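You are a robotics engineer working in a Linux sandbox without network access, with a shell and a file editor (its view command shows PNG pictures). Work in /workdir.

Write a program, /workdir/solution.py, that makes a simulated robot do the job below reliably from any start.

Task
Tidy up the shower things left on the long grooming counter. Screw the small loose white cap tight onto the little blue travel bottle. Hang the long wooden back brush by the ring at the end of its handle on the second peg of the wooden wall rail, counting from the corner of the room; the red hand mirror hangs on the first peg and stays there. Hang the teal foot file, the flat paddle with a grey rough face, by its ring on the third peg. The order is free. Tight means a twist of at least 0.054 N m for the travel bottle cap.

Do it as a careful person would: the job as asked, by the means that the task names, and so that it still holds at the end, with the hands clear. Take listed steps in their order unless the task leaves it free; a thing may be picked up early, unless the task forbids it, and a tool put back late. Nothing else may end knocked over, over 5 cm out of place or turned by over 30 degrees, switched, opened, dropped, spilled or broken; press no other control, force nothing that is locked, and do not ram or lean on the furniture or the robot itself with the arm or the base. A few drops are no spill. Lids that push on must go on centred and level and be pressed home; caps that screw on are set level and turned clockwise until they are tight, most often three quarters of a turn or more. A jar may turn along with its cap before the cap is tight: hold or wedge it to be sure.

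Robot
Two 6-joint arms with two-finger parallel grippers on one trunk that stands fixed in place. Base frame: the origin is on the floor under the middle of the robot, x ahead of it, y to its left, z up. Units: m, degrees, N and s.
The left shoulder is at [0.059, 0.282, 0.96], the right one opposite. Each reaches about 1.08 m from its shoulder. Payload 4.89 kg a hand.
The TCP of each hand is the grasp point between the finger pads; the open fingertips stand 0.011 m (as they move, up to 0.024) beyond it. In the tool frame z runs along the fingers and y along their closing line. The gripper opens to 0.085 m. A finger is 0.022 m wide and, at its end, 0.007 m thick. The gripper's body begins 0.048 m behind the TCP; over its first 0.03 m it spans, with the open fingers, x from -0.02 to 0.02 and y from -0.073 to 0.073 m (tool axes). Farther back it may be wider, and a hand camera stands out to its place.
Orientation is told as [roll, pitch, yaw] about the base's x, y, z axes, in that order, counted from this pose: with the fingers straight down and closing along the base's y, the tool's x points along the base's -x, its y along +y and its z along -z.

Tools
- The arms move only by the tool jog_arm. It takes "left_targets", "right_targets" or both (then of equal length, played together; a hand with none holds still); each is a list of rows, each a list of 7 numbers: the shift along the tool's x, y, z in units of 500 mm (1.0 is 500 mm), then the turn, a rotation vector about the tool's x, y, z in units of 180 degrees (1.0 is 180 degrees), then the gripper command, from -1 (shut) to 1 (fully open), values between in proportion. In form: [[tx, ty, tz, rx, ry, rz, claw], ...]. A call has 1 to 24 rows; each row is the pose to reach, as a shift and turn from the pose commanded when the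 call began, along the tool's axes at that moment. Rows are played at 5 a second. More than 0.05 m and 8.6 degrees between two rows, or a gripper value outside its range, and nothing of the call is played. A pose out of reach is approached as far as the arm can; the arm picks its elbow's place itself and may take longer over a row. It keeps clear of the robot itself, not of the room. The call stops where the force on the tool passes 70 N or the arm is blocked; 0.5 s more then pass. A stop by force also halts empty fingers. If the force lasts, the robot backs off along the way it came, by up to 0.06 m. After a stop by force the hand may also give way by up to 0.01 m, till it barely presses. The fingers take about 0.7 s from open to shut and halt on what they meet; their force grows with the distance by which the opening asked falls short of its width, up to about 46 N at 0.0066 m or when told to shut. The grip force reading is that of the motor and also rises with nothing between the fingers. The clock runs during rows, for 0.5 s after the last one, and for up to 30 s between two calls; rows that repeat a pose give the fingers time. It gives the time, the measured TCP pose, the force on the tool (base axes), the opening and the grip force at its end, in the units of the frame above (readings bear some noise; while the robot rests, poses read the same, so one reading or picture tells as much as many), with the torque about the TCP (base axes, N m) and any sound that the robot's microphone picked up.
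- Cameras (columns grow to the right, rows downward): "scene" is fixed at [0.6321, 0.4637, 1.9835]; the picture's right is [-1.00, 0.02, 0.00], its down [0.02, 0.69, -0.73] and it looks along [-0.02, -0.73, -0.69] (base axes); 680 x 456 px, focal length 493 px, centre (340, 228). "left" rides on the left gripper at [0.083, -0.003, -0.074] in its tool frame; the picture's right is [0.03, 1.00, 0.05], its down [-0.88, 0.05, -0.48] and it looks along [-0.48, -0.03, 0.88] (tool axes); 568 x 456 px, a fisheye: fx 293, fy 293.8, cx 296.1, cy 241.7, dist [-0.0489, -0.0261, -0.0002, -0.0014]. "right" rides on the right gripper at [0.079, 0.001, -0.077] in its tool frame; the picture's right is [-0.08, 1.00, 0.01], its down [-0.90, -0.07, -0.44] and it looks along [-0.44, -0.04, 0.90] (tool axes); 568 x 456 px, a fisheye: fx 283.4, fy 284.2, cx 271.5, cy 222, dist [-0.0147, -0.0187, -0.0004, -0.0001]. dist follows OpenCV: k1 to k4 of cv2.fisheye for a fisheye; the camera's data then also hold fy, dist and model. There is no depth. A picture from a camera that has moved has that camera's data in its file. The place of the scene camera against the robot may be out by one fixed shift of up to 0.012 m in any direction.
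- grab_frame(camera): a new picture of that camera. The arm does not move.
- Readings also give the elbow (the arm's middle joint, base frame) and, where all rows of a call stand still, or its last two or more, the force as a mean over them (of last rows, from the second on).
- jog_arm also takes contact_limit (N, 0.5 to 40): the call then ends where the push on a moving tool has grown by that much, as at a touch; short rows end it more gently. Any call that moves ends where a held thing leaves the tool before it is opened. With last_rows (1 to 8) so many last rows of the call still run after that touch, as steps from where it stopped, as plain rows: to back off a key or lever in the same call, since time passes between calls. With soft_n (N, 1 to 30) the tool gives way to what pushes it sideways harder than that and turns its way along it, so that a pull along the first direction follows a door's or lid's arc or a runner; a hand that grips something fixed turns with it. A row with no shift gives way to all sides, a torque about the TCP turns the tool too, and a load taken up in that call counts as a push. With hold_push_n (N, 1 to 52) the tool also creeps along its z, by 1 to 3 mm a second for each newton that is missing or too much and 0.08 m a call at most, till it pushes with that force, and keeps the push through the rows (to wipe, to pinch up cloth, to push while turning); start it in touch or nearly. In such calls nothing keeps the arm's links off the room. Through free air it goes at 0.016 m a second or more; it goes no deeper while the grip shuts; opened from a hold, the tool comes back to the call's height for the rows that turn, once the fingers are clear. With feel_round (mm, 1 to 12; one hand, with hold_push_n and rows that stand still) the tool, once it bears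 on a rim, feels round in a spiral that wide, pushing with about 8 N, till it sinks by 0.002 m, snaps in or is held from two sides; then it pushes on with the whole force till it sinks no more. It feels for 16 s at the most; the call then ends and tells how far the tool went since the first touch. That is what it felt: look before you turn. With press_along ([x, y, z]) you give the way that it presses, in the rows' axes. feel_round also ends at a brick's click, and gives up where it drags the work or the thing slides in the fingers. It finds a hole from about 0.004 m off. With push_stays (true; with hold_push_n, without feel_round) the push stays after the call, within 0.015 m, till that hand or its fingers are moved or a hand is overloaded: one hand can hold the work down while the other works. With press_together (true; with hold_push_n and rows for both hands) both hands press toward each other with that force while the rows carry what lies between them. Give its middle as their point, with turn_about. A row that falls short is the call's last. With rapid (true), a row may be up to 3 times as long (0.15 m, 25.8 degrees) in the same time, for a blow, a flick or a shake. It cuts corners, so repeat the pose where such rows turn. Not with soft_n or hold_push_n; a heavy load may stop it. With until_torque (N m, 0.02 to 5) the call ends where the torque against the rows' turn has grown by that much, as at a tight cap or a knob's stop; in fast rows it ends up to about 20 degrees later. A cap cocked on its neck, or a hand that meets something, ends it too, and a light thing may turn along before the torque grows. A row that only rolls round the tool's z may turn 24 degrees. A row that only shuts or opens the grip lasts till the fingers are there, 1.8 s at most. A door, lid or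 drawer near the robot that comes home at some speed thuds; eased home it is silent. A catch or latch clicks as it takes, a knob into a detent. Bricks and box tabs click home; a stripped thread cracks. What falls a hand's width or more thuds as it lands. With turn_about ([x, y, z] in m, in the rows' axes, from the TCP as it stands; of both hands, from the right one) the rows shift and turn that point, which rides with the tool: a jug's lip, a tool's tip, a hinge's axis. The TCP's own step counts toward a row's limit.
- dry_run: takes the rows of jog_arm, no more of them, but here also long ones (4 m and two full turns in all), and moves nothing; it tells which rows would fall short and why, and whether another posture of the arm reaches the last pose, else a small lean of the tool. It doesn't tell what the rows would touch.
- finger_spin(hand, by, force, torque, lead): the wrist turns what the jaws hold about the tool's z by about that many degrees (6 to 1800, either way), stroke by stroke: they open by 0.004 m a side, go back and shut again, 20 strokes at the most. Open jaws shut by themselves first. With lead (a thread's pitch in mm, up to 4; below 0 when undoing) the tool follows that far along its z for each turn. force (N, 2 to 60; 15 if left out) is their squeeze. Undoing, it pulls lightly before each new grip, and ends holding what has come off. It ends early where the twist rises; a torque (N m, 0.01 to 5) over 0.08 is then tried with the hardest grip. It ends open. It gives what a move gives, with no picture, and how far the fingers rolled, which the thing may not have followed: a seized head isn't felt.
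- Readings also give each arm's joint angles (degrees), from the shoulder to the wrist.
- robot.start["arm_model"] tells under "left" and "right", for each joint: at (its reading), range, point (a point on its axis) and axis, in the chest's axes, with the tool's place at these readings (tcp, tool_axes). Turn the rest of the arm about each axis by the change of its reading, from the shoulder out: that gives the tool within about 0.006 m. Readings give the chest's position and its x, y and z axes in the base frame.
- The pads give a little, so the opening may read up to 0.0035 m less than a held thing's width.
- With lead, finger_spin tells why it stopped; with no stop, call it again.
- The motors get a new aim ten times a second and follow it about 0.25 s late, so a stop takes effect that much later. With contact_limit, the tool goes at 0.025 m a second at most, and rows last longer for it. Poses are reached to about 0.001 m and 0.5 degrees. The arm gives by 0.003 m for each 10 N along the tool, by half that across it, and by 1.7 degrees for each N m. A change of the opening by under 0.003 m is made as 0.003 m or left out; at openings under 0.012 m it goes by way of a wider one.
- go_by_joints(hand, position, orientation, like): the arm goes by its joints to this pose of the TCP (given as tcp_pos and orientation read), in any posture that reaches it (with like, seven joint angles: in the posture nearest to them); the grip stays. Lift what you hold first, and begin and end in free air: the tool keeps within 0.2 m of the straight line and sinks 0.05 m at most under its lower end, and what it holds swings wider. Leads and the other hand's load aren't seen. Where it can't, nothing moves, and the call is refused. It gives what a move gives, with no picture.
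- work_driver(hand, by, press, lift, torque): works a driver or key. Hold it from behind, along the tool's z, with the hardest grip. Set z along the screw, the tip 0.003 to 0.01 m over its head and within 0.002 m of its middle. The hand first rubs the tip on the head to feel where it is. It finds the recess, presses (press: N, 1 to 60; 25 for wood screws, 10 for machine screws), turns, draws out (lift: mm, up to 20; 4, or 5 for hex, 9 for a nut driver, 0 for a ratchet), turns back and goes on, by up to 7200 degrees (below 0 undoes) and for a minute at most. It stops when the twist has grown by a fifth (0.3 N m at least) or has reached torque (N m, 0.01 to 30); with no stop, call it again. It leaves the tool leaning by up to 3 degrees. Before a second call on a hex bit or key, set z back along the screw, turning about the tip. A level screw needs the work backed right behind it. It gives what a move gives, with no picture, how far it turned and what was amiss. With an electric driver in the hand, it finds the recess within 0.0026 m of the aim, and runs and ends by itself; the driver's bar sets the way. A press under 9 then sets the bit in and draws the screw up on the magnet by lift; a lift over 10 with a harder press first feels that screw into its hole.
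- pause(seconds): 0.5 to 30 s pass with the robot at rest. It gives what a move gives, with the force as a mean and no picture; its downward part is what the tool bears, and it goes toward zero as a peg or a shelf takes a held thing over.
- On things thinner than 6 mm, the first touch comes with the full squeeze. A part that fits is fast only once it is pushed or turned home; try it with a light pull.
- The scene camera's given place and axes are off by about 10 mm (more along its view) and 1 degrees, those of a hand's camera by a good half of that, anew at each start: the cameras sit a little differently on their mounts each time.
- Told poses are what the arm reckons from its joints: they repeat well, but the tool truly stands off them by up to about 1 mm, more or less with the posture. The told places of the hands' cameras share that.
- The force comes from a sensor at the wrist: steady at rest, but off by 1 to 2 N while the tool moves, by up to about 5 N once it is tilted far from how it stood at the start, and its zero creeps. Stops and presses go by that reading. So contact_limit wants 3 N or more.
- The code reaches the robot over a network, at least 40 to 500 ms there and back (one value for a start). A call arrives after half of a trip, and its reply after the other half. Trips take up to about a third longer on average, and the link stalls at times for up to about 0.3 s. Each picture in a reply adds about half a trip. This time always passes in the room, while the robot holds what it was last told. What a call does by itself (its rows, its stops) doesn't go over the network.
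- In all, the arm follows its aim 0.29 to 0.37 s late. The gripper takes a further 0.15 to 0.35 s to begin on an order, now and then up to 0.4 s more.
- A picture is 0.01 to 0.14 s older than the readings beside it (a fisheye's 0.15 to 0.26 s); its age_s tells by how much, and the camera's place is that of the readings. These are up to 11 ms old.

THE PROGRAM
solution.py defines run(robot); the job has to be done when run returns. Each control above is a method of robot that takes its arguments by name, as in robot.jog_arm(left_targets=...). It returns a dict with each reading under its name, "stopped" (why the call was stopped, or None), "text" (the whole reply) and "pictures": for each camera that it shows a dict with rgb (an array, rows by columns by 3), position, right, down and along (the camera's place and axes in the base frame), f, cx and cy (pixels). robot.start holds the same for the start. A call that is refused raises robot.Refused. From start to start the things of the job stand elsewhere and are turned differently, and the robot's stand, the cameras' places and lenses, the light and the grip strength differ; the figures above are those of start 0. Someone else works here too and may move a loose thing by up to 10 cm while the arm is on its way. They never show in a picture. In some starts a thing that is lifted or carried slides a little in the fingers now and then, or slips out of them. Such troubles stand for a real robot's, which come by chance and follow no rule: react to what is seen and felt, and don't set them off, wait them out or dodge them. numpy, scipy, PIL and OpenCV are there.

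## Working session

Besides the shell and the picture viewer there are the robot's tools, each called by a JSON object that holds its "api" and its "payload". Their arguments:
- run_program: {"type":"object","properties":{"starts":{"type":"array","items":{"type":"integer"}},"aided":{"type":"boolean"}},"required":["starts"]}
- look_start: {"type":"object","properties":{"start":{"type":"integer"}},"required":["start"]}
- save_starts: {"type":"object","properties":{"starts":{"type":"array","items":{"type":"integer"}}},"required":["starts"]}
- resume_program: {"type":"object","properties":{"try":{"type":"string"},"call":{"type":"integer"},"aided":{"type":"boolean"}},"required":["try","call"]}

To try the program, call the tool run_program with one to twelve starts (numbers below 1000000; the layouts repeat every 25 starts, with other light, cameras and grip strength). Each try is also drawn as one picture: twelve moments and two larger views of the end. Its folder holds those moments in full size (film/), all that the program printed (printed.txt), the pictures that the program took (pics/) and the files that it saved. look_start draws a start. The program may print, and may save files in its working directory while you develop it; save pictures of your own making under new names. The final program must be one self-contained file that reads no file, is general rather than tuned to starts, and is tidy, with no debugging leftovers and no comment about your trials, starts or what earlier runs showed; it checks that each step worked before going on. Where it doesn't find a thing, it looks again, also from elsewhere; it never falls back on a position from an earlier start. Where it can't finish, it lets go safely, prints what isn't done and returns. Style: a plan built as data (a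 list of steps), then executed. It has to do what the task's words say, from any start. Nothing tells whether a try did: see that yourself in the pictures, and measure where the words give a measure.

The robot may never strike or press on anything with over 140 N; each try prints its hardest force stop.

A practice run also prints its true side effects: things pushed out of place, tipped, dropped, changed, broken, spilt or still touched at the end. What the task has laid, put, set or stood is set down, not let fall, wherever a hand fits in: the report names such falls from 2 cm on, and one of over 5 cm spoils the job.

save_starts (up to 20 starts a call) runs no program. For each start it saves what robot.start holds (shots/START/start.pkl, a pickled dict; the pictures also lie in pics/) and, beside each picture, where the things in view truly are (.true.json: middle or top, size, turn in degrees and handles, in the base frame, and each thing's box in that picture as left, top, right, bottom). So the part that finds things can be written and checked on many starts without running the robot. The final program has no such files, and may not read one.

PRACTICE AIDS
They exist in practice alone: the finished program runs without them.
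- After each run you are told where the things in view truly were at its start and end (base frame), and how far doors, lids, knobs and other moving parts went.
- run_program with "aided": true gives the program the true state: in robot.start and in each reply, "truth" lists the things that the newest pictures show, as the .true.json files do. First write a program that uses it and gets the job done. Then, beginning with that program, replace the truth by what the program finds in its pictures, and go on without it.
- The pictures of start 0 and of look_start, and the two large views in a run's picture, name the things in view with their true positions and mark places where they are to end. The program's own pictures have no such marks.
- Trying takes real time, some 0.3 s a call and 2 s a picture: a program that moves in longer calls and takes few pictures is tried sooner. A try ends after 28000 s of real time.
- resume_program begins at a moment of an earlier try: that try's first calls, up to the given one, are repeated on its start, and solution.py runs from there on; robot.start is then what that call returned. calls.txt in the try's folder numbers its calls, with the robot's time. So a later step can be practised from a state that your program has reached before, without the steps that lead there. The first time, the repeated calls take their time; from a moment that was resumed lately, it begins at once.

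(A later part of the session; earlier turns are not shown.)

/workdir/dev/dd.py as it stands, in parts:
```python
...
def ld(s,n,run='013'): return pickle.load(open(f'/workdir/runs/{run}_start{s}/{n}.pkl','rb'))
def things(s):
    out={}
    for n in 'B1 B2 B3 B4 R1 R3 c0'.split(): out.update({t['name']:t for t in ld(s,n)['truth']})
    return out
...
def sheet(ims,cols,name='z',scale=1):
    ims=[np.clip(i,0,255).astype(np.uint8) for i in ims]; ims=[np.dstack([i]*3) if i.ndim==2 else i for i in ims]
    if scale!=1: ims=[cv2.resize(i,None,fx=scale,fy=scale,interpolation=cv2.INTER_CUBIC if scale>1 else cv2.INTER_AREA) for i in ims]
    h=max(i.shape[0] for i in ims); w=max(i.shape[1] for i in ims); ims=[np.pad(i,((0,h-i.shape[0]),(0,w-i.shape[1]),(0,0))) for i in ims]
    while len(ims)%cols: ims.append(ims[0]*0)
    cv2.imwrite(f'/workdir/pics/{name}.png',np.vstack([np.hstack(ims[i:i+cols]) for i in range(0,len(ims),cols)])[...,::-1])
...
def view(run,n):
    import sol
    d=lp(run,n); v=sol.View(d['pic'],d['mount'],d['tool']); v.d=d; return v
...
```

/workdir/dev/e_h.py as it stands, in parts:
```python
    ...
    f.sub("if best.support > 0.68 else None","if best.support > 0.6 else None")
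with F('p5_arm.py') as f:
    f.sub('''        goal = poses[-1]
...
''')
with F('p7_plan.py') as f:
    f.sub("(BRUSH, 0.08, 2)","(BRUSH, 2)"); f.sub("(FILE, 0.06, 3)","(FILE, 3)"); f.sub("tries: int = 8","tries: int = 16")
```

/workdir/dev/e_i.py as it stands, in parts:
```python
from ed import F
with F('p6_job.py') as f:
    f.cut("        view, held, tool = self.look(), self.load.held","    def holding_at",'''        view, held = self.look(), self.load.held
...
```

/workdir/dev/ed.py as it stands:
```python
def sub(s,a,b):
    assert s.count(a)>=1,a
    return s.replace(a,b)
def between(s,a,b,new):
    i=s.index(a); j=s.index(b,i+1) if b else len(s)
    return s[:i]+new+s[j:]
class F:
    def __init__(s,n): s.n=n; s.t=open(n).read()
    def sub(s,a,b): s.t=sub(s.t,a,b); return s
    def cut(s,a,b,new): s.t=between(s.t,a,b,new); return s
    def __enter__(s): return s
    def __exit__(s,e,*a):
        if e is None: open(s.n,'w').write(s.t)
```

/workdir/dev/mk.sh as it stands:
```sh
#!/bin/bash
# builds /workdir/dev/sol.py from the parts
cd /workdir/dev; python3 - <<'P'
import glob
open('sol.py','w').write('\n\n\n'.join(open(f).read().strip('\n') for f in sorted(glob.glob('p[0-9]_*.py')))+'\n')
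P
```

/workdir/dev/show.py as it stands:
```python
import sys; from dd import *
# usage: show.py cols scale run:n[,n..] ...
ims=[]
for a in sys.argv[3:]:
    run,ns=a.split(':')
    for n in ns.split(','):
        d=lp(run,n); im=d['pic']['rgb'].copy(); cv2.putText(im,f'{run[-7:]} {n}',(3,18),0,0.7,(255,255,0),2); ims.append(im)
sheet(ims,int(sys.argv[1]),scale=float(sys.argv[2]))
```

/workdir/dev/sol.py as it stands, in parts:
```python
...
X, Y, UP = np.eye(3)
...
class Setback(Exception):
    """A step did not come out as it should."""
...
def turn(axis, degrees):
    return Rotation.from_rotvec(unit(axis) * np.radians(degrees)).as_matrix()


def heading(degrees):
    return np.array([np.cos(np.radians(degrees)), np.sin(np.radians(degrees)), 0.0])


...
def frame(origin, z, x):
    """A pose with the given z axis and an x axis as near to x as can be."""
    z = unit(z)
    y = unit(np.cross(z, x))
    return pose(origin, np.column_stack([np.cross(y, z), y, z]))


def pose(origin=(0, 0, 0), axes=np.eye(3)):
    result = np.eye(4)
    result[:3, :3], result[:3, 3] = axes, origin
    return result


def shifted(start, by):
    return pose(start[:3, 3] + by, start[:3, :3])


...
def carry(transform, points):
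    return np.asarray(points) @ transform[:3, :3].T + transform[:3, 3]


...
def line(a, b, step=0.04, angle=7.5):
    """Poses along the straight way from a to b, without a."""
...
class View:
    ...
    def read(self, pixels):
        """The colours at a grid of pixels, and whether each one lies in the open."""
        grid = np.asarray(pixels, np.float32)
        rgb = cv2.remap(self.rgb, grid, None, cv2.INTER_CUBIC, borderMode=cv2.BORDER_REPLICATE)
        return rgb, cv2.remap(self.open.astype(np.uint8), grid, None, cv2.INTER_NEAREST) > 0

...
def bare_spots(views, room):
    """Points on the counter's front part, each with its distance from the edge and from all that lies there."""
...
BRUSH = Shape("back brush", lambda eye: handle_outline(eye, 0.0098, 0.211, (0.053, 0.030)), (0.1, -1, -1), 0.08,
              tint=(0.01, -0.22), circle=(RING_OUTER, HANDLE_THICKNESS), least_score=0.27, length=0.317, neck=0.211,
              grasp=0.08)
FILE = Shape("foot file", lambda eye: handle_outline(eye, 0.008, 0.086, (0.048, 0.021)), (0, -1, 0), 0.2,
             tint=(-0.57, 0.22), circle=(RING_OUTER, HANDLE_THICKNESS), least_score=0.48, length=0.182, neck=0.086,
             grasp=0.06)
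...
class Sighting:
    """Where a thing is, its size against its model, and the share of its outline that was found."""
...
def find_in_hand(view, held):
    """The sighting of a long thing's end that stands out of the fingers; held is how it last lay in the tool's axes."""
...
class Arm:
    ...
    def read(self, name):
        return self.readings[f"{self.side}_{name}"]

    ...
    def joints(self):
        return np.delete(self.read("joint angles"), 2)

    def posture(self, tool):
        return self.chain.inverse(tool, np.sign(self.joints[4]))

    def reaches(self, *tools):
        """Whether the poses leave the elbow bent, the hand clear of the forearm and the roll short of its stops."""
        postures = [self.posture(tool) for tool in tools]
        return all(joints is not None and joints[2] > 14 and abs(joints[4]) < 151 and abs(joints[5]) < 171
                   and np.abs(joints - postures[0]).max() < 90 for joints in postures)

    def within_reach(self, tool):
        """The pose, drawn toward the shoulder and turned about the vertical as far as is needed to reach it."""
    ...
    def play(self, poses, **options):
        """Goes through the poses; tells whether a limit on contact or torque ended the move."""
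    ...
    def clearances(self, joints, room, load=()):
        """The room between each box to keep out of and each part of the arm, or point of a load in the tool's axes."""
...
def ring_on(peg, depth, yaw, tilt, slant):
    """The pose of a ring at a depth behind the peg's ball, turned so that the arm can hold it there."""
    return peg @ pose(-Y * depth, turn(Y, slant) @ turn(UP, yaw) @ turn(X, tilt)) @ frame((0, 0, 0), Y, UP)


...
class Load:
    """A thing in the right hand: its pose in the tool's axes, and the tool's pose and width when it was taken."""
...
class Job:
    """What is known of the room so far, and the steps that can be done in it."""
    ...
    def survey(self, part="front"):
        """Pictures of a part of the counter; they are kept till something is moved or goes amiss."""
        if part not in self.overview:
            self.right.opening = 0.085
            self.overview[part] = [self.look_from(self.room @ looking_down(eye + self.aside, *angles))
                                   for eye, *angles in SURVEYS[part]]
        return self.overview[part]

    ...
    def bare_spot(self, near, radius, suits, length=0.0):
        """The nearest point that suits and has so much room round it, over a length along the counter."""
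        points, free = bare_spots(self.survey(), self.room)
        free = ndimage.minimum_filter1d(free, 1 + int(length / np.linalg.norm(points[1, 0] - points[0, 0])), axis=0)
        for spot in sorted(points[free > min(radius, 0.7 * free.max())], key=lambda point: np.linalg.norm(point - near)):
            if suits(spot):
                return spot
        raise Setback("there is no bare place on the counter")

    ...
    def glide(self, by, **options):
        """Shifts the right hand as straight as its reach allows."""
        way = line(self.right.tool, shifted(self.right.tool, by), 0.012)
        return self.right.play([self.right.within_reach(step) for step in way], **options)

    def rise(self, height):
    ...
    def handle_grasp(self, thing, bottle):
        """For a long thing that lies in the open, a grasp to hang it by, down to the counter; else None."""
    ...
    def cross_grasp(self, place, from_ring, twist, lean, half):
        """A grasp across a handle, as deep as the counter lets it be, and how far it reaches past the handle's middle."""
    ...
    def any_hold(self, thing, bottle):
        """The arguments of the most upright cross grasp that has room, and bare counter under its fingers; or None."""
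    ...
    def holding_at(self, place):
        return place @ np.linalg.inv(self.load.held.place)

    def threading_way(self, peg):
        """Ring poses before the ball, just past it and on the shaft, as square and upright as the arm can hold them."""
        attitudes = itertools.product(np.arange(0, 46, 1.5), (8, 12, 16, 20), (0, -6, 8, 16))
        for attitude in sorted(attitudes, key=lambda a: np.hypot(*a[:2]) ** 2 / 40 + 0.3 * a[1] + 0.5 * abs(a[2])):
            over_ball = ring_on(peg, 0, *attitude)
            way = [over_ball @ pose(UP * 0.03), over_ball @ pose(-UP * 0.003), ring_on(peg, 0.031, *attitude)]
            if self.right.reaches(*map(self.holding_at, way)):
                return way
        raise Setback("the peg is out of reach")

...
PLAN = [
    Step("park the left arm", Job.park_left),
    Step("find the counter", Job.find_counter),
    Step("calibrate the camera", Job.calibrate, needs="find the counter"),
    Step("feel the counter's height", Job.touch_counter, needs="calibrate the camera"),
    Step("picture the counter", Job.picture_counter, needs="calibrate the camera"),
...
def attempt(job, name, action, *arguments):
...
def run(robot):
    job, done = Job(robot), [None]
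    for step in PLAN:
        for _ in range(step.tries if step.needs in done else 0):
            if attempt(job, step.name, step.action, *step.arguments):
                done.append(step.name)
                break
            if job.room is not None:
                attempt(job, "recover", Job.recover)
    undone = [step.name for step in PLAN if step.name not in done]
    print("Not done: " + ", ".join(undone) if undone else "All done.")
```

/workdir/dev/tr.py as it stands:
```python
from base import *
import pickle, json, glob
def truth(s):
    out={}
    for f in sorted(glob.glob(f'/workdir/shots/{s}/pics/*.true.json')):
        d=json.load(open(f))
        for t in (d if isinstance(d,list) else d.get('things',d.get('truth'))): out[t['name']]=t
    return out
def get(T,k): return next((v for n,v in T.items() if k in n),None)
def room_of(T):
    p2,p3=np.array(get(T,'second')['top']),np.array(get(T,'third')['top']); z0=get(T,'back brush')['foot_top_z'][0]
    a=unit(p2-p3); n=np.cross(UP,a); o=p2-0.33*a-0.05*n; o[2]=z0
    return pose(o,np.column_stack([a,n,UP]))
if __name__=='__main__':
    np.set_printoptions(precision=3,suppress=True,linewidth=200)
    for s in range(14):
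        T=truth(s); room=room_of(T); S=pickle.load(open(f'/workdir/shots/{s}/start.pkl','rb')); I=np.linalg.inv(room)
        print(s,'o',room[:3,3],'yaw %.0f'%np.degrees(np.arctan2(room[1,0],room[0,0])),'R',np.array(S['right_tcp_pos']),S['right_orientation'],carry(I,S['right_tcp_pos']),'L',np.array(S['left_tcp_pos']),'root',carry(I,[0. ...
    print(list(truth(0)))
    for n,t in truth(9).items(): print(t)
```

```bash
cd /workdir/dev; cat > t41.py <<'E'
import dd, re, pickle, numpy as np, sol
from sol import *
np.set_printoptions(precision=3,suppress=True,linewidth=200)
run='026_start10'
L=open(f'/workdir/runs/{run}/log.txt').read()
ns=[int(n) for n in re.findall(r'^(\d+) PIC find>seek>survey',L,re.M) if 174<int(n)<190]
print(ns)
vs=[dd.view(run,n) for n in ns[:4]]
room=vs[0].d['room']
class R: start=pickle.load(open('/workdir/shots/10/start.pkl','rb'))
job=Job(R); job.room=room; job.overview={'front':vs}
P,free=bare_spots(vs,room)
f2=ndimage.minimum_filter1d(free,1+int(0.317/0.004),axis=0)
print(free.max(),f2.max())
ok=[]
for sign in (1,-1):
    along=room[:3,1]*sign
    m=np.zeros(free.shape)
    for i in range(0,P.shape[0],4):
        for j in range(0,P.shape[1],4):
            t=Sighting(BRUSH,frame(P[i,j]+along*0.1585+UP*0.0045,UP,along))
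            m[i:i+4,j:j+4]=job.handle_grasp(t,None) is not None
    ok.append(m*255)
dd.sheet([free*3000,f2*6000,(f2>min(0.032,0.7*f2.max()))*255]+ok,5,scale=2)
E
python3 t41.py
```

```text
[177, 180, 183, 186]
0.1019803902718557 0.044
```

View /workdir/pics/z.png

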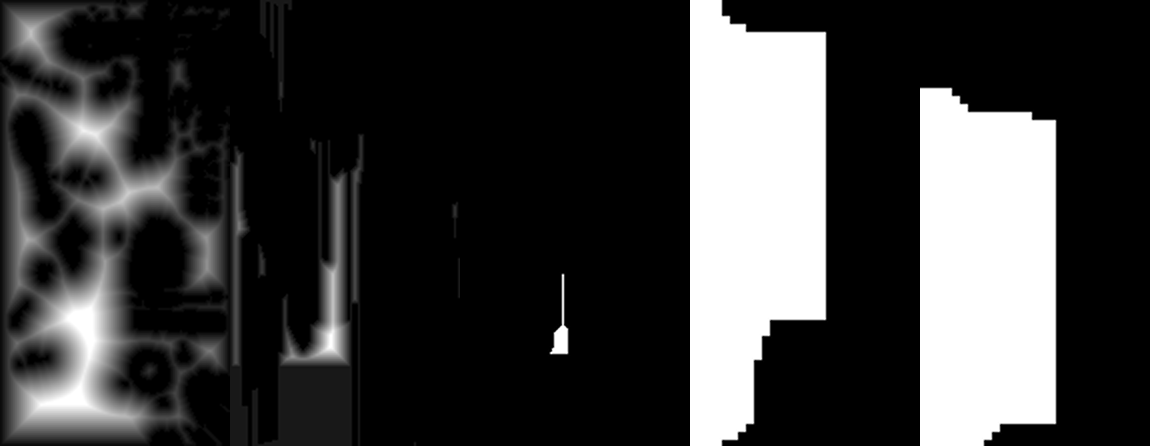

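```bash
cd /workdir/dev; cp sol.py bak/sol_026.py; cat > e_j.py <<'E'
from ed import F
with F('p6_job.py') as f:
    f.cut('''        """The nearest point that suits and has so much room''','''        raise Setback("there is no bare place''',
'''        """The nearest point that suits and has so much room round it, or nearly, over a length along the counter."""
        points, free = bare_spots(self.survey(), self.room)
        free = ndimage.minimum_filter1d(free, 1 + int(length / np.linalg.norm(points[1, 0] - points[0, 0])), axis=0)
        points, free = points[free > 0.4 * radius], free[free > 0.4 * radius]
        for spot in points[np.argsort(np.linalg.norm(points - near, axis=1) + 100 * np.maximum(radius - free, 0))]:
            if suits(spot):
                return spot
''')
    f.sub('''        way = line(self.right.tool, shifted(self.right.tool, by), 0.012)
        return self.right.play([self.right.within_reach(step) for step in way], **options)
''','''        way = [self.right.tool]
        for step in line(way[0], shifted(way[0], by), 0.012):
            way.append(self.right.within_reach(pose(step[:3, 3], way[-1][:3, :3])))
        return self.right.play(way[1:], **options)
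''')
    f.sub('''            if self.right.reaches(*map(self.holding_at, way)):
''','''            if self.right.reaches(*map(self.holding_at, way)) and self.right.posture(self.holding_at(way[0]))[5] < 0:
''')
    f.sub("(0, -6, 8, 16))","(0, -6, 8, 16, 24))")
with F('p5_arm.py') as f:
    f.sub('''        postures = [self.posture(tool) for tool in tools]
        return all(joints is not None and joints[2] > 14 and abs(joints[4]) < 151 and abs(joints[5]) < 171
''','''        postures = [self.posture(tool) for tool in tools]
        return all(joints is not None and joints[2] > 14 and abs(joints[4]) < 151 and abs(joints[5]) < 171
''')
with F('p7_plan.py') as f:
    f.cut("    job, done = Job(robot), [None]","    undone =",
'''    job, done, ready = Job(robot), [None], True
    for step in PLAN:
        for _ in range(step.tries if step.needs in done else 0):
            if ready and attempt(job, step.name, step.action, *step.arguments):
                done.append(step.name)
                break
            ready = job.room is None or attempt(job, "recover", Job.recover) or job.load is None
''')
E
python3 e_j.py; ./mk.sh
cat > t42.py <<'E'
import dd, re, pickle, numpy as np, sol
from sol import *
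np.set_printoptions(precision=3,suppress=True,linewidth=200)
ATT=[]
_r=sol.ring_on
def r(peg,d,*a): ATT.append(a); return _r(peg,d,*a)
sol.ring_on=r
for run,n,k in (('026_start4',321,4),('026_start10',985,10)):
    v=dd.view(run,n); d=v.d
    class R: start=pickle.load(open(f'/workdir/shots/{k}/start.pkl','rb'))
    job=Job(R); job.room=d['room']; held=Sighting(FILE,d['held'].copy(),0.995); job.load=Load(held,None,0.0167)
    for stage in range(2):
        way=job.threading_way(d['pegs'][3]); print(run,ATT[-1],[job.right.posture(job.holding_at(w))[4:] for w in way], held.point, Rotation.from_matrix(held.place[:3,:3]@turn(X,180)).as_rotvec(degrees=True))
        f=find_in_hand(v,held); held.place=np.linalg.inv(v.tool)@f.place
E
python3 t42.py
```

```text
026_start4 (np.float64(30.0), 8, 0) [array([ 150.116, -167.233]), array([ 147.436, -168.558]), array([ 144.73 , -169.707])] [0.06 0.   0.02] [-0.176 -0.62   0.284]Traceback (most recent call last):
  File "/workdir/dev/t42.py", line 13, in <module>
    way=job.threading_way(d['pegs'][3]); print(run,ATT[-1],[job.right.posture(job.holding_at(w))[4:] for w in way], held.point, Rotation.from_matrix(held.place[:3,:3]@turn(X,180)).as_rotvec(degrees=True))
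  File "/workdir/dev/sol.py", line 1340, in threading_way
    raise Setback("the peg is out of reach")
sol.Setback: the peg is out of reach
```

```bash
cd /workdir/dev; cat > t42.py <<'E'
import dd, re, pickle, numpy as np, sol
from sol import *
np.set_printoptions(precision=3,suppress=True,linewidth=200)
for run,n,k in (('026_start4',321,4),('026_start10',985,10)):
    v=dd.view(run,n); d=v.d
    class R: start=pickle.load(open(f'/workdir/shots/{k}/start.pkl','rb'))
    job=Job(R); job.room=d['room']; held=Sighting(FILE,d['held'].copy(),0.995); job.load=Load(held,None,0.0167)
    f=find_in_hand(v,held); held.place=np.linalg.inv(v.tool)@f.place
    print(held.point, Rotation.from_matrix(held.place[:3,:3]@turn(X,180)).as_rotvec(degrees=True), 'ring x in room',f.place[:3,0]@d['room'][:3,:3])
    for yaw in (24,30,36,42):
      for tilt in (-8,0,8):
        print(yaw,tilt,[ (lambda q: None if q is None else q[4:].round().tolist())(job.right.posture(job.holding_at(ring_on(d['pegs'][3],0,yaw,tilt,s)))) for s in (-6,0,8,16,24,32)])
E
python3 t42.py
```

```text
[0.026 0.    0.023] [ -0.131 -19.48    0.268] ring x in room [ 0.222 -0.39   0.894]
24 -8 [[142.0, 139.0], [142.0, 139.0], [141.0, 138.0], [141.0, 138.0], [140.0, 137.0], [140.0, 136.0]]
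24 0 [[148.0, 146.0], [148.0, 146.0], [147.0, 146.0], [147.0, 145.0], [147.0, 144.0], [147.0, 144.0]]
24 8 [[152.0, 157.0], [152.0, 157.0], [152.0, 157.0], [152.0, 156.0], [152.0, 156.0], [152.0, 156.0]]
30 -8 [[137.0, 147.0], [136.0, 146.0], [136.0, 146.0], [135.0, 145.0], [135.0, 144.0], [135.0, 143.0]]
30 0 [[142.0, 154.0], [142.0, 153.0], [141.0, 153.0], [141.0, 152.0], [141.0, 151.0], [141.0, 150.0]]
30 8 [[146.0, 163.0], [146.0, 162.0], [145.0, 162.0], [145.0, 161.0], [145.0, 161.0], [145.0, 160.0]]
36 -8 [[131.0, 154.0], [131.0, 153.0], [130.0, 152.0], [130.0, 151.0], [129.0, 150.0], [129.0, 149.0]]
36 0 [[136.0, 159.0], [135.0, 159.0], [135.0, 158.0], [134.0, 157.0], [134.0, 156.0], [134.0, 155.0]]
36 8 [[139.0, 167.0], [138.0, 166.0], [138.0, 166.0], [138.0, 165.0], [138.0, 164.0], [138.0, 163.0]]
42 -8 [[125.0, 159.0], [125.0, 159.0], [124.0, 158.0], [123.0, 156.0], [123.0, 155.0], [122.0, 154.0]]
42 0 [[129.0, 164.0], [128.0, 164.0], [128.0, 162.0], [127.0, 161.0], [127.0, 160.0], [127.0, 159.0]]
42 8 [[131.0, 170.0], [131.0, 170.0], [131.0, 169.0], [130.0, 167.0], [130.0, 166.0], [131.0, 165.0]]
[0.027 0.    0.024] [ -0.361 -16.438  -0.136] ring x in room [ 0.201 -0.376  0.905]
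24 -8 [[141.0, 147.0], [141.0, 146.0], [140.0, 145.0], [139.0, 144.0], [139.0, 143.0], [138.0, 141.0]]
24 0 [[146.0, 155.0], [146.0, 154.0], [145.0, 153.0], [145.0, 152.0], [145.0, 150.0], [144.0, 149.0]]
24 8 [[150.0, 166.0], [150.0, 165.0], [149.0, 164.0], [149.0, 163.0], [149.0, 161.0], [149.0, 160.0]]
30 -8 [[136.0, 154.0], [135.0, 153.0], [134.0, 152.0], [133.0, 150.0], [132.0, 149.0], [132.0, 147.0]]
30 0 [[140.0, 161.0], [139.0, 160.0], [139.0, 159.0], [138.0, 157.0], [138.0, 156.0], [138.0, 154.0]]
30 8 [[143.0, 170.0], [142.0, 169.0], [142.0, 168.0], [142.0, 166.0], [142.0, 165.0], [142.0, 163.0]]
36 -8 [[129.0, 160.0], [128.0, 159.0], [127.0, 157.0], [126.0, 156.0], [126.0, 154.0], [125.0, 152.0]]
36 0 [[133.0, 166.0], [132.0, 165.0], [131.0, 163.0], [131.0, 161.0], [131.0, 160.0], [131.0, 158.0]]
36 8 [[135.0, 173.0], [135.0, 172.0], [134.0, 170.0], [134.0, 168.0], [134.0, 167.0], [135.0, 165.0]]
42 -8 [[122.0, 165.0], [121.0, 164.0], [120.0, 162.0], [119.0, 160.0], [119.0, 158.0], [118.0, 156.0]]
42 0 [[125.0, 170.0], [124.0, 168.0], [124.0, 167.0], [123.0, 165.0], [123.0, 163.0], [123.0, 161.0]]
42 8 [None, [126.0, 174.0], [126.0, 172.0], [126.0, 170.0], [126.0, 168.0], [127.0, 166.0]]
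```

```bash
cd /workdir/dev; python3 - <<'E'
from ed import F
with F('p6_job.py') as f:
    f.sub("(8, 12, 16, 20), (0, -6, 8, 16, 24))","range(8, 33, 4), (0, -6, 8, 16))")
E
./mk.sh
cat > t42.py <<'E'
import dd, re, pickle, numpy as np, sol
from sol import *
np.set_printoptions(precision=3,suppress=True,linewidth=200)
ATT=[]
_r=sol.ring_on
def r(peg,d,*a): ATT.append(a); return _r(peg,d,*a)
sol.ring_on=r
for run,n,k in (('026_start4',321,4),('026_start10',985,10)):
    v=dd.view(run,n); d=v.d
    class R: start=pickle.load(open(f'/workdir/shots/{k}/start.pkl','rb'))
    job=Job(R); job.room=d['room']; held=Sighting(FILE,d['held'].copy(),0.995); job.load=Load(held,None,0.0167)
    for stage in range(2):
        way=job.threading_way(d['pegs'][3]); print(run,ATT[-1],[job.right.posture(job.holding_at(w))[4:] for w in way])
        f=find_in_hand(v,held); held.place=np.linalg.inv(v.tool)@f.place
E
python3 t42.py; cd ..; grep -n "PIC" runs/026_start4/log.txt | sed -n '100,112p'; grep -n "TRUE foot" runs/026_start4/log.txt | tail -22 | cut -c1-120; grep -n "TRUE ack" runs/026_start8/log.txt | tail -8 | cut -c1-120; ls runs/026_start4/film
```

```text
026_start4 (np.float64(30.0), 8, 0) [array([ 150.116, -167.233]), array([ 147.436, -168.558]), array([ 144.73 , -169.707])]
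026_start4 (np.float64(30.0), 28, 0) [array([ 149.453, -165.509]), array([ 147.097, -166.827]), array([ 144.39 , -168.141])]
026_start10 (np.float64(27.0), 8, 0) [array([ 149.488, -164.522]), array([ 146.655, -166.151]), array([ 143.793, -167.557])]
026_start10 (np.float64(27.0), 24, 0) [array([ 149.3  , -166.852]), array([ 146.651, -168.134]), array([ 143.73 , -169.348])]
369:374 PIC find>seek>survey
371:377 PIC find>seek>survey
373:380 PIC find>seek>survey
375:383 PIC find>seek>survey
378:386 PIC pick_by_handle>find>seek
380:389 PIC pick_by_handle>find>seek
382:392 PIC pick_by_handle>find>seek
384:395 PIC pick_by_handle>find>seek
386:398 PIC pick_by_handle>find>seek
388:401 PIC pick_by_handle>find>seek
390:404 PIC pick_by_handle>find>seek
392:407 PIC pick_by_handle>find>seek
394:410 PIC pick_by_handle>find>seek
4:      TRUE foot file [653.0, -320.0, 862.0] (-87.0, 0) in hand [-355.8, 49.1, 583.9]
274:      TRUE foot file [734.0, -279.0, 862.0] (-74.0, 0) in hand [15.8, 82.6, 19.2]
301:      TRUE foot file [735.0, -279.0, 862.0] (-74.0, 0) in hand [-22.6, 0.2, 19.6]
303:      TRUE foot file [734.0, -280.0, 983.0] (-74.0, 0) in hand [-22.8, -0.3, 20.2]
305:      TRUE foot file [668.0, -161.0, 999.0] (0.0, 0) in hand [-22.0, -0.7, 19.4]
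307:      TRUE foot file [678.0, -169.0, 1039.0] (90.0, 0) in hand [-22.1, -0.5, 19.4]
308:      TRUE foot file [677.0, -169.0, 1039.0] (90.0, 0) in hand [-22.0, 0.5, 19.4]
312:      TRUE foot file [680.0, -407.0, 1261.0] (132.0, 82) in hand [-22.4, -0.1, 20.5]
314:      TRUE foot file [732.0, -462.0, 1261.0] (124.0, 83) in hand [-21.9, 0.3, 20.1]
316:      TRUE foot file [735.0, -466.0, 1226.0] (119.0, 88) in hand [-55.5, -0.2, 29.6]
318:      TRUE foot file [735.0, -467.0, 1227.0] (137.0, 88) in hand [-54.3, 0.4, 30.3]
321:      TRUE foot file [769.0, -503.0, 1227.0] (122.0, 88) in hand [-55.0, -0.0, 30.0]
325:      TRUE foot file [773.0, -510.0, 1239.0] (-60.0, 93) in hand [-54.1, 0.5, 30.0]
329:      TRUE foot file [683.0, -600.0, 878.0] (-1.0, 90) in hand [45.9, -360.9, 127.3]
516:      TRUE foot file [683.0, -606.0, 878.0] (0.0, 103) in hand [-14.9, 59.4, 33.9]
2363:      TRUE ack brush [1006.0, -378.0, 923.0] (172.0, 18) in hand [63.7, -102.4, 45.1]
2508:      TRUE ack brush [1006.0, -377.0, 924.0] (172.0, 18) in hand [63.6, -103.4, 42.7]
2510:      TRUE ack brush [1006.0, -378.0, 923.0] (172.0, 18) in hand [178.8, -103.8, 105.3]
2549:      TRUE ack brush [1006.0, -379.0, 923.0] (172.0, 18) in hand [177.4, -101.6, 106.5]
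2658:      TRUE ack brush [1005.0, -379.0, 923.0] (172.0, 18) in hand [175.7, -101.9, 106.3]
2881:      TRUE ack brush [1005.0, -379.0, 923.0] (172.0, 17) in hand [61.6, -103.6, 43.3]
2883:      TRUE ack brush [1005.0, -379.0, 923.0] (172.0, 18) in hand [175.9, -103.5, 105.9]
2923:      TRUE ack brush [1000.0, -389.0, 913.0] (170.0, 14) in hand [-352.6, -73.6, 206.0]
00_0s.png
01_53s.png
02_109s.png
03_186s.png
04_300s.png
05_470s.png
06_723s.png
07_894s.png
08_1101s.png
09_1359s.png
10_1674s.png
11_2029s.png
```

```bash
cd /workdir; sed -n 78,135p runs/026_start8/log.txt | grep -v "PIC\|seek" | cut -c1-230; cd dev; python3 show.py 3 0.8 026_start8:$(sed -n 100,121p ../runs/026_start8/log.txt | grep PIC | tail -6 | cut -d' ' -f1 | paste -sd,)
```

```text
      TRUE ack brush [884.0, -296.0, 1203.0] (134.0, 80) in hand [-69.1, -0.2, 11.5]
79 128.1 hang r  [884.0, -296.1, 1272.6] q6 -164.8 F [-2.1, -1.4, 0.2] Mz 0.39 w 0.0228 0.2 heard: thud
      TRUE ack brush [1031.0, -366.0, 911.0] (170.0, 5) in hand [-332.3, -55.3, 209.2]
80 129.3 hang r  [883.9, -296.0, 1272.5] q6 -164.8 F [-2.6, -1.4, 0.3] Mz 0.44 w 0.0 67.7 
      TRUE ack brush [1015.0, -371.0, 928.0] (170.0, 20) in hand [-316.6, -40.2, 199.1]
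!!!! INJECTED slide
81 131.1 hang r  [963.6, -320.0, 1271.4] q6 -163.0 F [-2.5, -1.2, 0.3] Mz 0.43 w 0.0 67.9 
!!!! hang the back brush: the back brush has slipped
84 133.8 recover>let_go>grip r  [964.1, -319.8, 1271.2] q6 -163.0 F [-2.5, -1.4, 0.5] Mz 0.42 w 0.036 0.1 
85 136.7 recover r  [899.4, -244.8, 1288.6] q6 -163.6 F [-2.0, -1.9, 0.2] Mz 0.42 w 0.036 0.2 
   = find_on_counter None
   = find_fallen BRUSH [1156.1, -395.0, 967.1] yaw -9.9 size 1.000 support 0.76 in hand [245.4, 572.5, 243.9] 6.1s
   = find_on_counter BOTTLE [651.4, 213.1, 862.0] yaw 0.0 size 0.976 support 1.00 in hand [-201.6, -73.3, 107.2] 0.6s
!!!! dragging
129 204.4 bring_into_the_open>drag_by_head>travel r  [864.9, -279.8, 1017.9] q6 -108.9 F [-0.7, -0.2, 0.4] Mz 0.08 w 0.0 68.0 
130 206.3 pick_by_handle>bring_into_the_open>drag_by_head r  [892.3, -338.0, 949.0] q6 -114.0 F [-1.2, -0.3, 0.6] Mz 0.13 w 0.0 67.6 
131 208.9 pick_by_handle>bring_into_the_open>drag_by_head r {'contact_limit': 3} [892.4, -337.7, 925.7] q6 -114.0 F [-0.8, -0.8, 0.8] Mz 0.12 w 0.0 68.2 stopped in row 10 (right hand): the force on the tool changed by as much as w
      TRUE ack brush [1015.0, -369.0, 929.0] (171.0, 19) in hand [68.6, -97.2, 43.1]
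132 214.0 pick_by_handle>bring_into_the_open>drag_by_head r {'hold_push_n': 4} [836.4, -221.1, 897.3] q6 -103.3 F [-0.6, -0.4, 0.7] Mz 0.1 w 0.0 67.7 
      TRUE ack brush [1015.0, -370.0, 928.0] (171.0, 20) in hand [191.5, -97.3, 94.1]
133 216.8 drag_by_head>rise>glide r  [836.5, -221.7, 1006.6] q6 -103.3 F [-0.6, -0.1, 0.5] Mz 0.08 w 0.0 67.4 
```

View /workdir/pics/z.png

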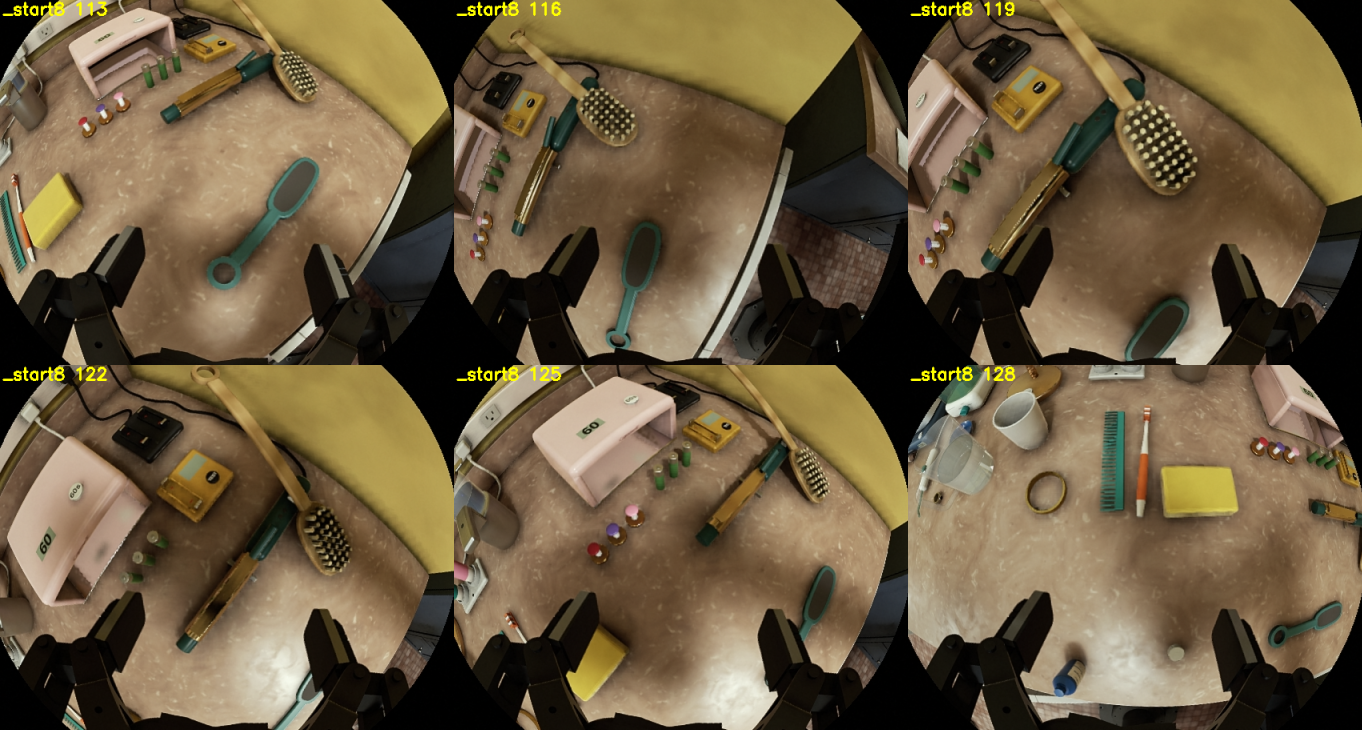

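```bash
cd /workdir/dev; cat > t43.py <<'E'
import dd, re, pickle, numpy as np, sol, collections
from sol import *
np.set_printoptions(precision=3,suppress=True,linewidth=200)
run='026_start8'
L=open(f'/workdir/runs/{run}/log.txt').read()
ns=[int(n) for n in re.findall(r'^(\d+) PIC',L,re.M)]
now=[dd.view(run,n) for n in ns if 85<n<=128][-10:]
room=now[0].d['room']
class R: start=pickle.load(open('/workdir/shots/8/start.pkl','rb'))
job=Job(R); job.room=room; job.overview={'front':now[:4],'back':now[4:]}
u=heading(-9.9)*np.cos(np.radians(20))+UP*np.sin(np.radians(20))
t=Sighting(BRUSH,frame((1.1561,-.395,.9671),UP-u*u[2],u))
print(carry(np.linalg.inv(room)@t.place,[(0,0,0),(-0.195,0,0),(-0.27,0,0)]), job.right.shoulder, carry(np.linalg.inv(room),job.right.shoulder))
print(job.any_hold(t,None))
for fr in (0.27,0.195):
  print(fr)
  for lean in range(-36,61,12):
    row=[]
    for half in (0,180):
      for tw in range(-45,46,15):
        g,d=job.cross_grasp(t.place,fr,tw,lean,half); s=''
        for by in (0,0.1):
            gg=shifted(g,UP*by)
            if not job.right.reaches(gg): s+='R'
            else:
                r=job.right.clearances(job.right.posture(gg),room); r[6:,0]=1; r[:,0]+=0.025
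                s+='.' if r.min()>0.005 else str(np.argmin(r.min(axis=0)))
        row.append(s+('d' if d<0.0005 else ' '))
      row.append('|')
    print('%4d'%lean,' '.join(row))
E
python3 t43.py
```

```text
[[0.503 0.048 0.105]
 [0.326 0.093 0.038]
 [0.257 0.111 0.013]] [ 0.06 -0.42  0.96] [-0.592  0.109  0.098]
None
0.27
 -36 RRd RR  RR  RR  RR  RR  RRd | 0.d 0.d 0.  01  11  11d 11d |
 -24 RRd RR  3R  RR  RR  11  11d | 0.d 0.d ..  11  11  11d 11d |
 -12 .Rd 33d 33  RR  RR  11d 11d | ..d ..d ..  11  11  11d 11d |
   0 ..d ..d ..  RR  RR  RRd 11d | ..d ..d ..  11  11  11d 11d |
  12 ..d ..d RR  RR  RR  RRd RRd | .Rd 33d 33  11  11  11d 11d |
  24 RRd RRd RR  RR  RR  11d 11d | RRd RR  3R  11  11  11  11d |
  36 0.d RRd RR  RR  11  11d 11d | RRd RR  RR  RR  RR  RR  RRd |
  48 00d 00d RRd RR  11d 11d 11d | RRd RR  RR  RR  RR  RR  RRd |
  60 RRd 00d 00d RR  01d ..d .Rd | RR  RR  RR  RR  RR  RR  RR  |
0.195
 -36 RR  RR  RR  RR  RR  RR  RR  | 04  04  04  11  11  11  11  |
 -24 RR  RR  RR  RR  RR  RR  RR  | 04  .4  44  11  11  11  11  |
 -12 RR  RR  RR  RR  RR  11  11  | .4  .3  44  11  11  11  11  |
   0 RR  33  33  RR  RR  RR  11  | RR  33  33  11  11  11  11  |
  12 .4  RR  RR  RR  RR  RR  RR  | RR  RR  RR  1R  11  11  11  |
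  24 RR  RR  RR  RR  RR  11  11  | RR  RR  RR  RR  RR  RR  RR  |
  36 04  04  RR  RR  11  11  11  | RR  RR  RR  RR  RR  RR  RR  |
  48 00  04  RR  RR  01  11  11  | RR  RR  RR  RR  RR  RR  RR  |
  60 00  00  00  RR  01  01  11  | RR  RR  RR  RR  RR  RR  RR  |
```

```bash
cd /workdir/dev; grep -n "range(8, 33, 4)" p6_job.py | cut -c1-80; python3 - <<'E'
import tr, numpy as np
from sol import *
np.set_printoptions(precision=3,suppress=True,linewidth=200)
for k in (0,3,8,10):
    T=tr.truth(k); room=tr.room_of(T); t=tr.get(T,'hand mirror')
    print(k,t['name'],carry(np.linalg.inv(room),t['centre']),t['size'],t.get('yaw'),t.get('tilt'))
E
grep -n "hung\|has_room" p6_job.py | cut -c1-170; sed -n 80,100p fake.py; cat t34.py
```

```text
429:        attitudes = itertools.product(np.arange(0, 46, 1.5), range(8, 33, 4)
66:        self.moved, self.hung, self.blocked = set(), set(), []
83:            if self.right.has_room(near, self.room):
305:            if (self.right.reaches(grasp, shifted(grasp, UP * 0.035)) and self.right.has_room(grasp, self.room)
339:                    and all(self.right.has_room(shifted(grasp, UP * by), self.room) for by in (0, 0.1))):
379:            if all(self.right.has_room(shifted(press, by), self.room) for by in (UP * 0.05, -UP * 0.005, pull)):
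466:        if number in self.hung and any(hangs_on(self.look_at_rail(peg), peg) for _ in range(2)):
468:        self.hung.discard(number)
479:        self.hung.add(number)
491:        grasps = [grasp for grasp in grasps if self.right.has_room(grasp, self.room)]
514:            if all(self.right.reaches(shifted(tool, UP * 0.1)) and self.right.has_room(tool, self.room)
        def drag_by_head(s,t,b):
            super().drag_by_head(t,b); out.append('dragged'); F.at[t.shape.name]=F.home[t.shape.name]
        def carry_bottle(s,to): out.append('carry %.3f'%np.linalg.norm(to-F.at['bottle'][:3,3])); super().carry_bottle(to)
    ATT=[]
    M.ring_on=lambda peg,d,*a:(ATT.append(tuple(map(float,a))),ring_on(peg,d,*a))[1]
    M.Job=J; M.print=lambda *a:out.append(' '.join(a))
    M.run(F)
    if verbose: print(k,'t %.0f'%F.st['t'],F.calls,'q5 %.0f apart %.2f'%(F.q5,F.apart),list(F.worst.values()),list(dict.fromkeys(out)))
    return F,out
if __name__=='__main__':
    for k in map(int,sys.argv[1:]) if sys.argv[1:] else range(14): trial(k)
import fake,pickle,sol,sys
from sol import *
from multiprocessing import Pool
D=pickle.load(open('fallen.pkl','rb'))
def one(i):
    s,label,place,room,bare,bottle=D[i]
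    def mod(F):
        F.room=room; F.at[{'brush':'back brush','file':'foot file'}[label]]=place; F.bare=lambda *a:bare
        for n in F.home: F.home[n][2,3]=room[2,3]+0.0045*(' ' in n)
    plan=list(sol.PLAN); sol.PLAN[:]=[p for p in plan[:6]]+[plan[6 if label=='brush' else 7]]
    F,out=fake.trial(s-25,mod,False); sol.PLAN[:]=plan
    return f'{s} {label} q5 {F.q5:.0f} {list(F.worst.values())} {list(dict.fromkeys(out))}'
for r in Pool(2).imap(one,range(len(D))): print(r[:260])Traceback (most recent call last):
  File "<stdin>", line 6, in <module>
TypeError: 'NoneType' object is not subscriptable
```

```bash
cd /workdir/dev; python3 - <<'E'
import dd, numpy as np
from sol import *
np.set_printoptions(precision=3,suppress=True,linewidth=200)
for k in (0,3,8,10):
    T=dd.things(k); room=dd.ld(k,'start')['room']
    for n,t in T.items():
        if 'mirror' in n: print(k,n,carry(np.linalg.inv(room),t['centre']),t['size'],t.get('yaw'),t.get('tilt'))
E
python3 t34.py
```

```text
0 hand mirror [0.44  0.049 0.386] [0.21, 0.092, 0.009] 142.0 90
3 hand mirror [0.44  0.05  0.387] [0.21, 0.092, 0.009] 150.0 90
8 hand mirror [0.44  0.05  0.387] [0.21, 0.092, 0.009] 153.0 90
10 hand mirror [0.441 0.05  0.387] [0.21, 0.092, 0.009] 140.0 90
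26 file q5 151 [0.075, 0.082, 0.007, 0.046, 0.042, 0.064, 0.183] ['hold [0.07, -15.0, -36.0, 180.0] 0s', '1(33.0, 8.0, 0.0) turn 5', 'All done.']
27 brush q5 150 [0.116, 0.113, 0.046, 0.054, 0.071, 0.09, 0.221] ['0(19.5, 8.0, 0.0) turn 4', 'All done.']
28 brush q5 149 [0.096, 0.077, 0.005, 0.008, 0.052, 0.108, 0.18] ['hold [0.183, 0.0, -24.0, 180.0] 0s', '1(33.0, 8.0, 0.0) turn 5', 'All done.']
28 file q5 150 [0.061, 0.066, 0.005, 0.021, 0.082, 0.108, 0.161] ['hold [0.058, 0.0, -36.0, 180.0] 0s', '1(33.0, 8.0, 0.0) turn 5', 'All done.']
29 brush q5 150 [0.12, 0.083, 0.007, 0.015, 0.059, 0.09, 0.189] ['hold [0.195, 0.0, 0.0, 0.0] 0s', '1(33.0, 8.0, 0.0) turn 5', 'All done.']
29 file q5 150 [0.035, 0.031, 0.007, 0.036, 0.093, 0.09, 0.187] ['hold [0.058, 0.0, -36.0, 180.0] 0s', '1(33.0, 8.0, 0.0) turn 5', 'All done.']
31 brush q5 151 [0.061, 0.009, 0.006, 0.019, 0.058, 0.09, 0.219] ['hold [0.195, -20.0, -12.0, 180.0] 0s', '1(31.5, 8.0, 0.0) turn 5', 'All done.']
31 file q5 150 [0.04, 0.016, 0.006, 0.062, 0.086, 0.09, 0.215] ['hold [0.07, -40.0, 0.0, 180.0] 0s', '1(33.0, 8.0, 0.0) turn 5', 'All done.']
32 brush q5 150 [0.117, 0.053, -0.001, 0.026, 0.062, 0.09, 0.222] ['0(30.0, 8.0, 0.0) turn 5', 'All done.']
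32 file q5 150 [0.103, 0.016, -0.014, 0.042, 0.087, 0.09, 0.074] ['hold [0.07, 0.0, -24.0, 180.0] 0s', '1(28.5, 8.0, 0.0) turn 5', 'All done.']
33 brush q5 149 [0.029, 0.025, 0.008, 0.009, 0.057, 0.142, 0.128] ['hold [0.195, -20.0, -36.0, 180.0] 0s', '1(34.5, 8.0, 0.0) turn 5', 'All done.']
33 file q5 150 [0.107, 0.065, 0.002, 0.006, 0.072, 0.136, 0.229] ['hold [0.07, -5.0, -12.0, 180.0] 0s', '1(34.5, 8.0, 0.0) turn 5', 'All done.']
34 brush q5 150 [0.105, 0.016, 0.005, 0.019, 0.06, 0.09, 0.221] ['hold None 1s', 'dragged', '2(31.5, 8.0, 0.0) turn 5', 'All done.']
34 file q5 150 [0.099, 0.068, 0.007, 0.013, 0.078, 0.09, 0.221] ['hold [0.058, 0.0, -24.0, 180.0] 0s', '1(31.5, 8.0, 0.0) turn 5', 'All done.']
35 brush q5 150 [0.094, 0.055, 0.002, 0.027, 0.061, 0.09, 0.222] ['hold [0.195, -5.0, -12.0, 180.0] 0s', '1(28.5, 8.0, 0.0) turn 5', 'All done.']
35 file q5 151 [0.118, 0.055, 0.012, 0.05, 0.104, 0.075, 0.222] ['0(28.5, 8.0, 0.0) turn 5', 'All done.']
38 brush q5 149 [0.109, 0.063, 0.02, 0.028, 0.074, 0.113, 0.222] ['0(28.5, 8.0, 0.0) turn 6', 'All done.']
```

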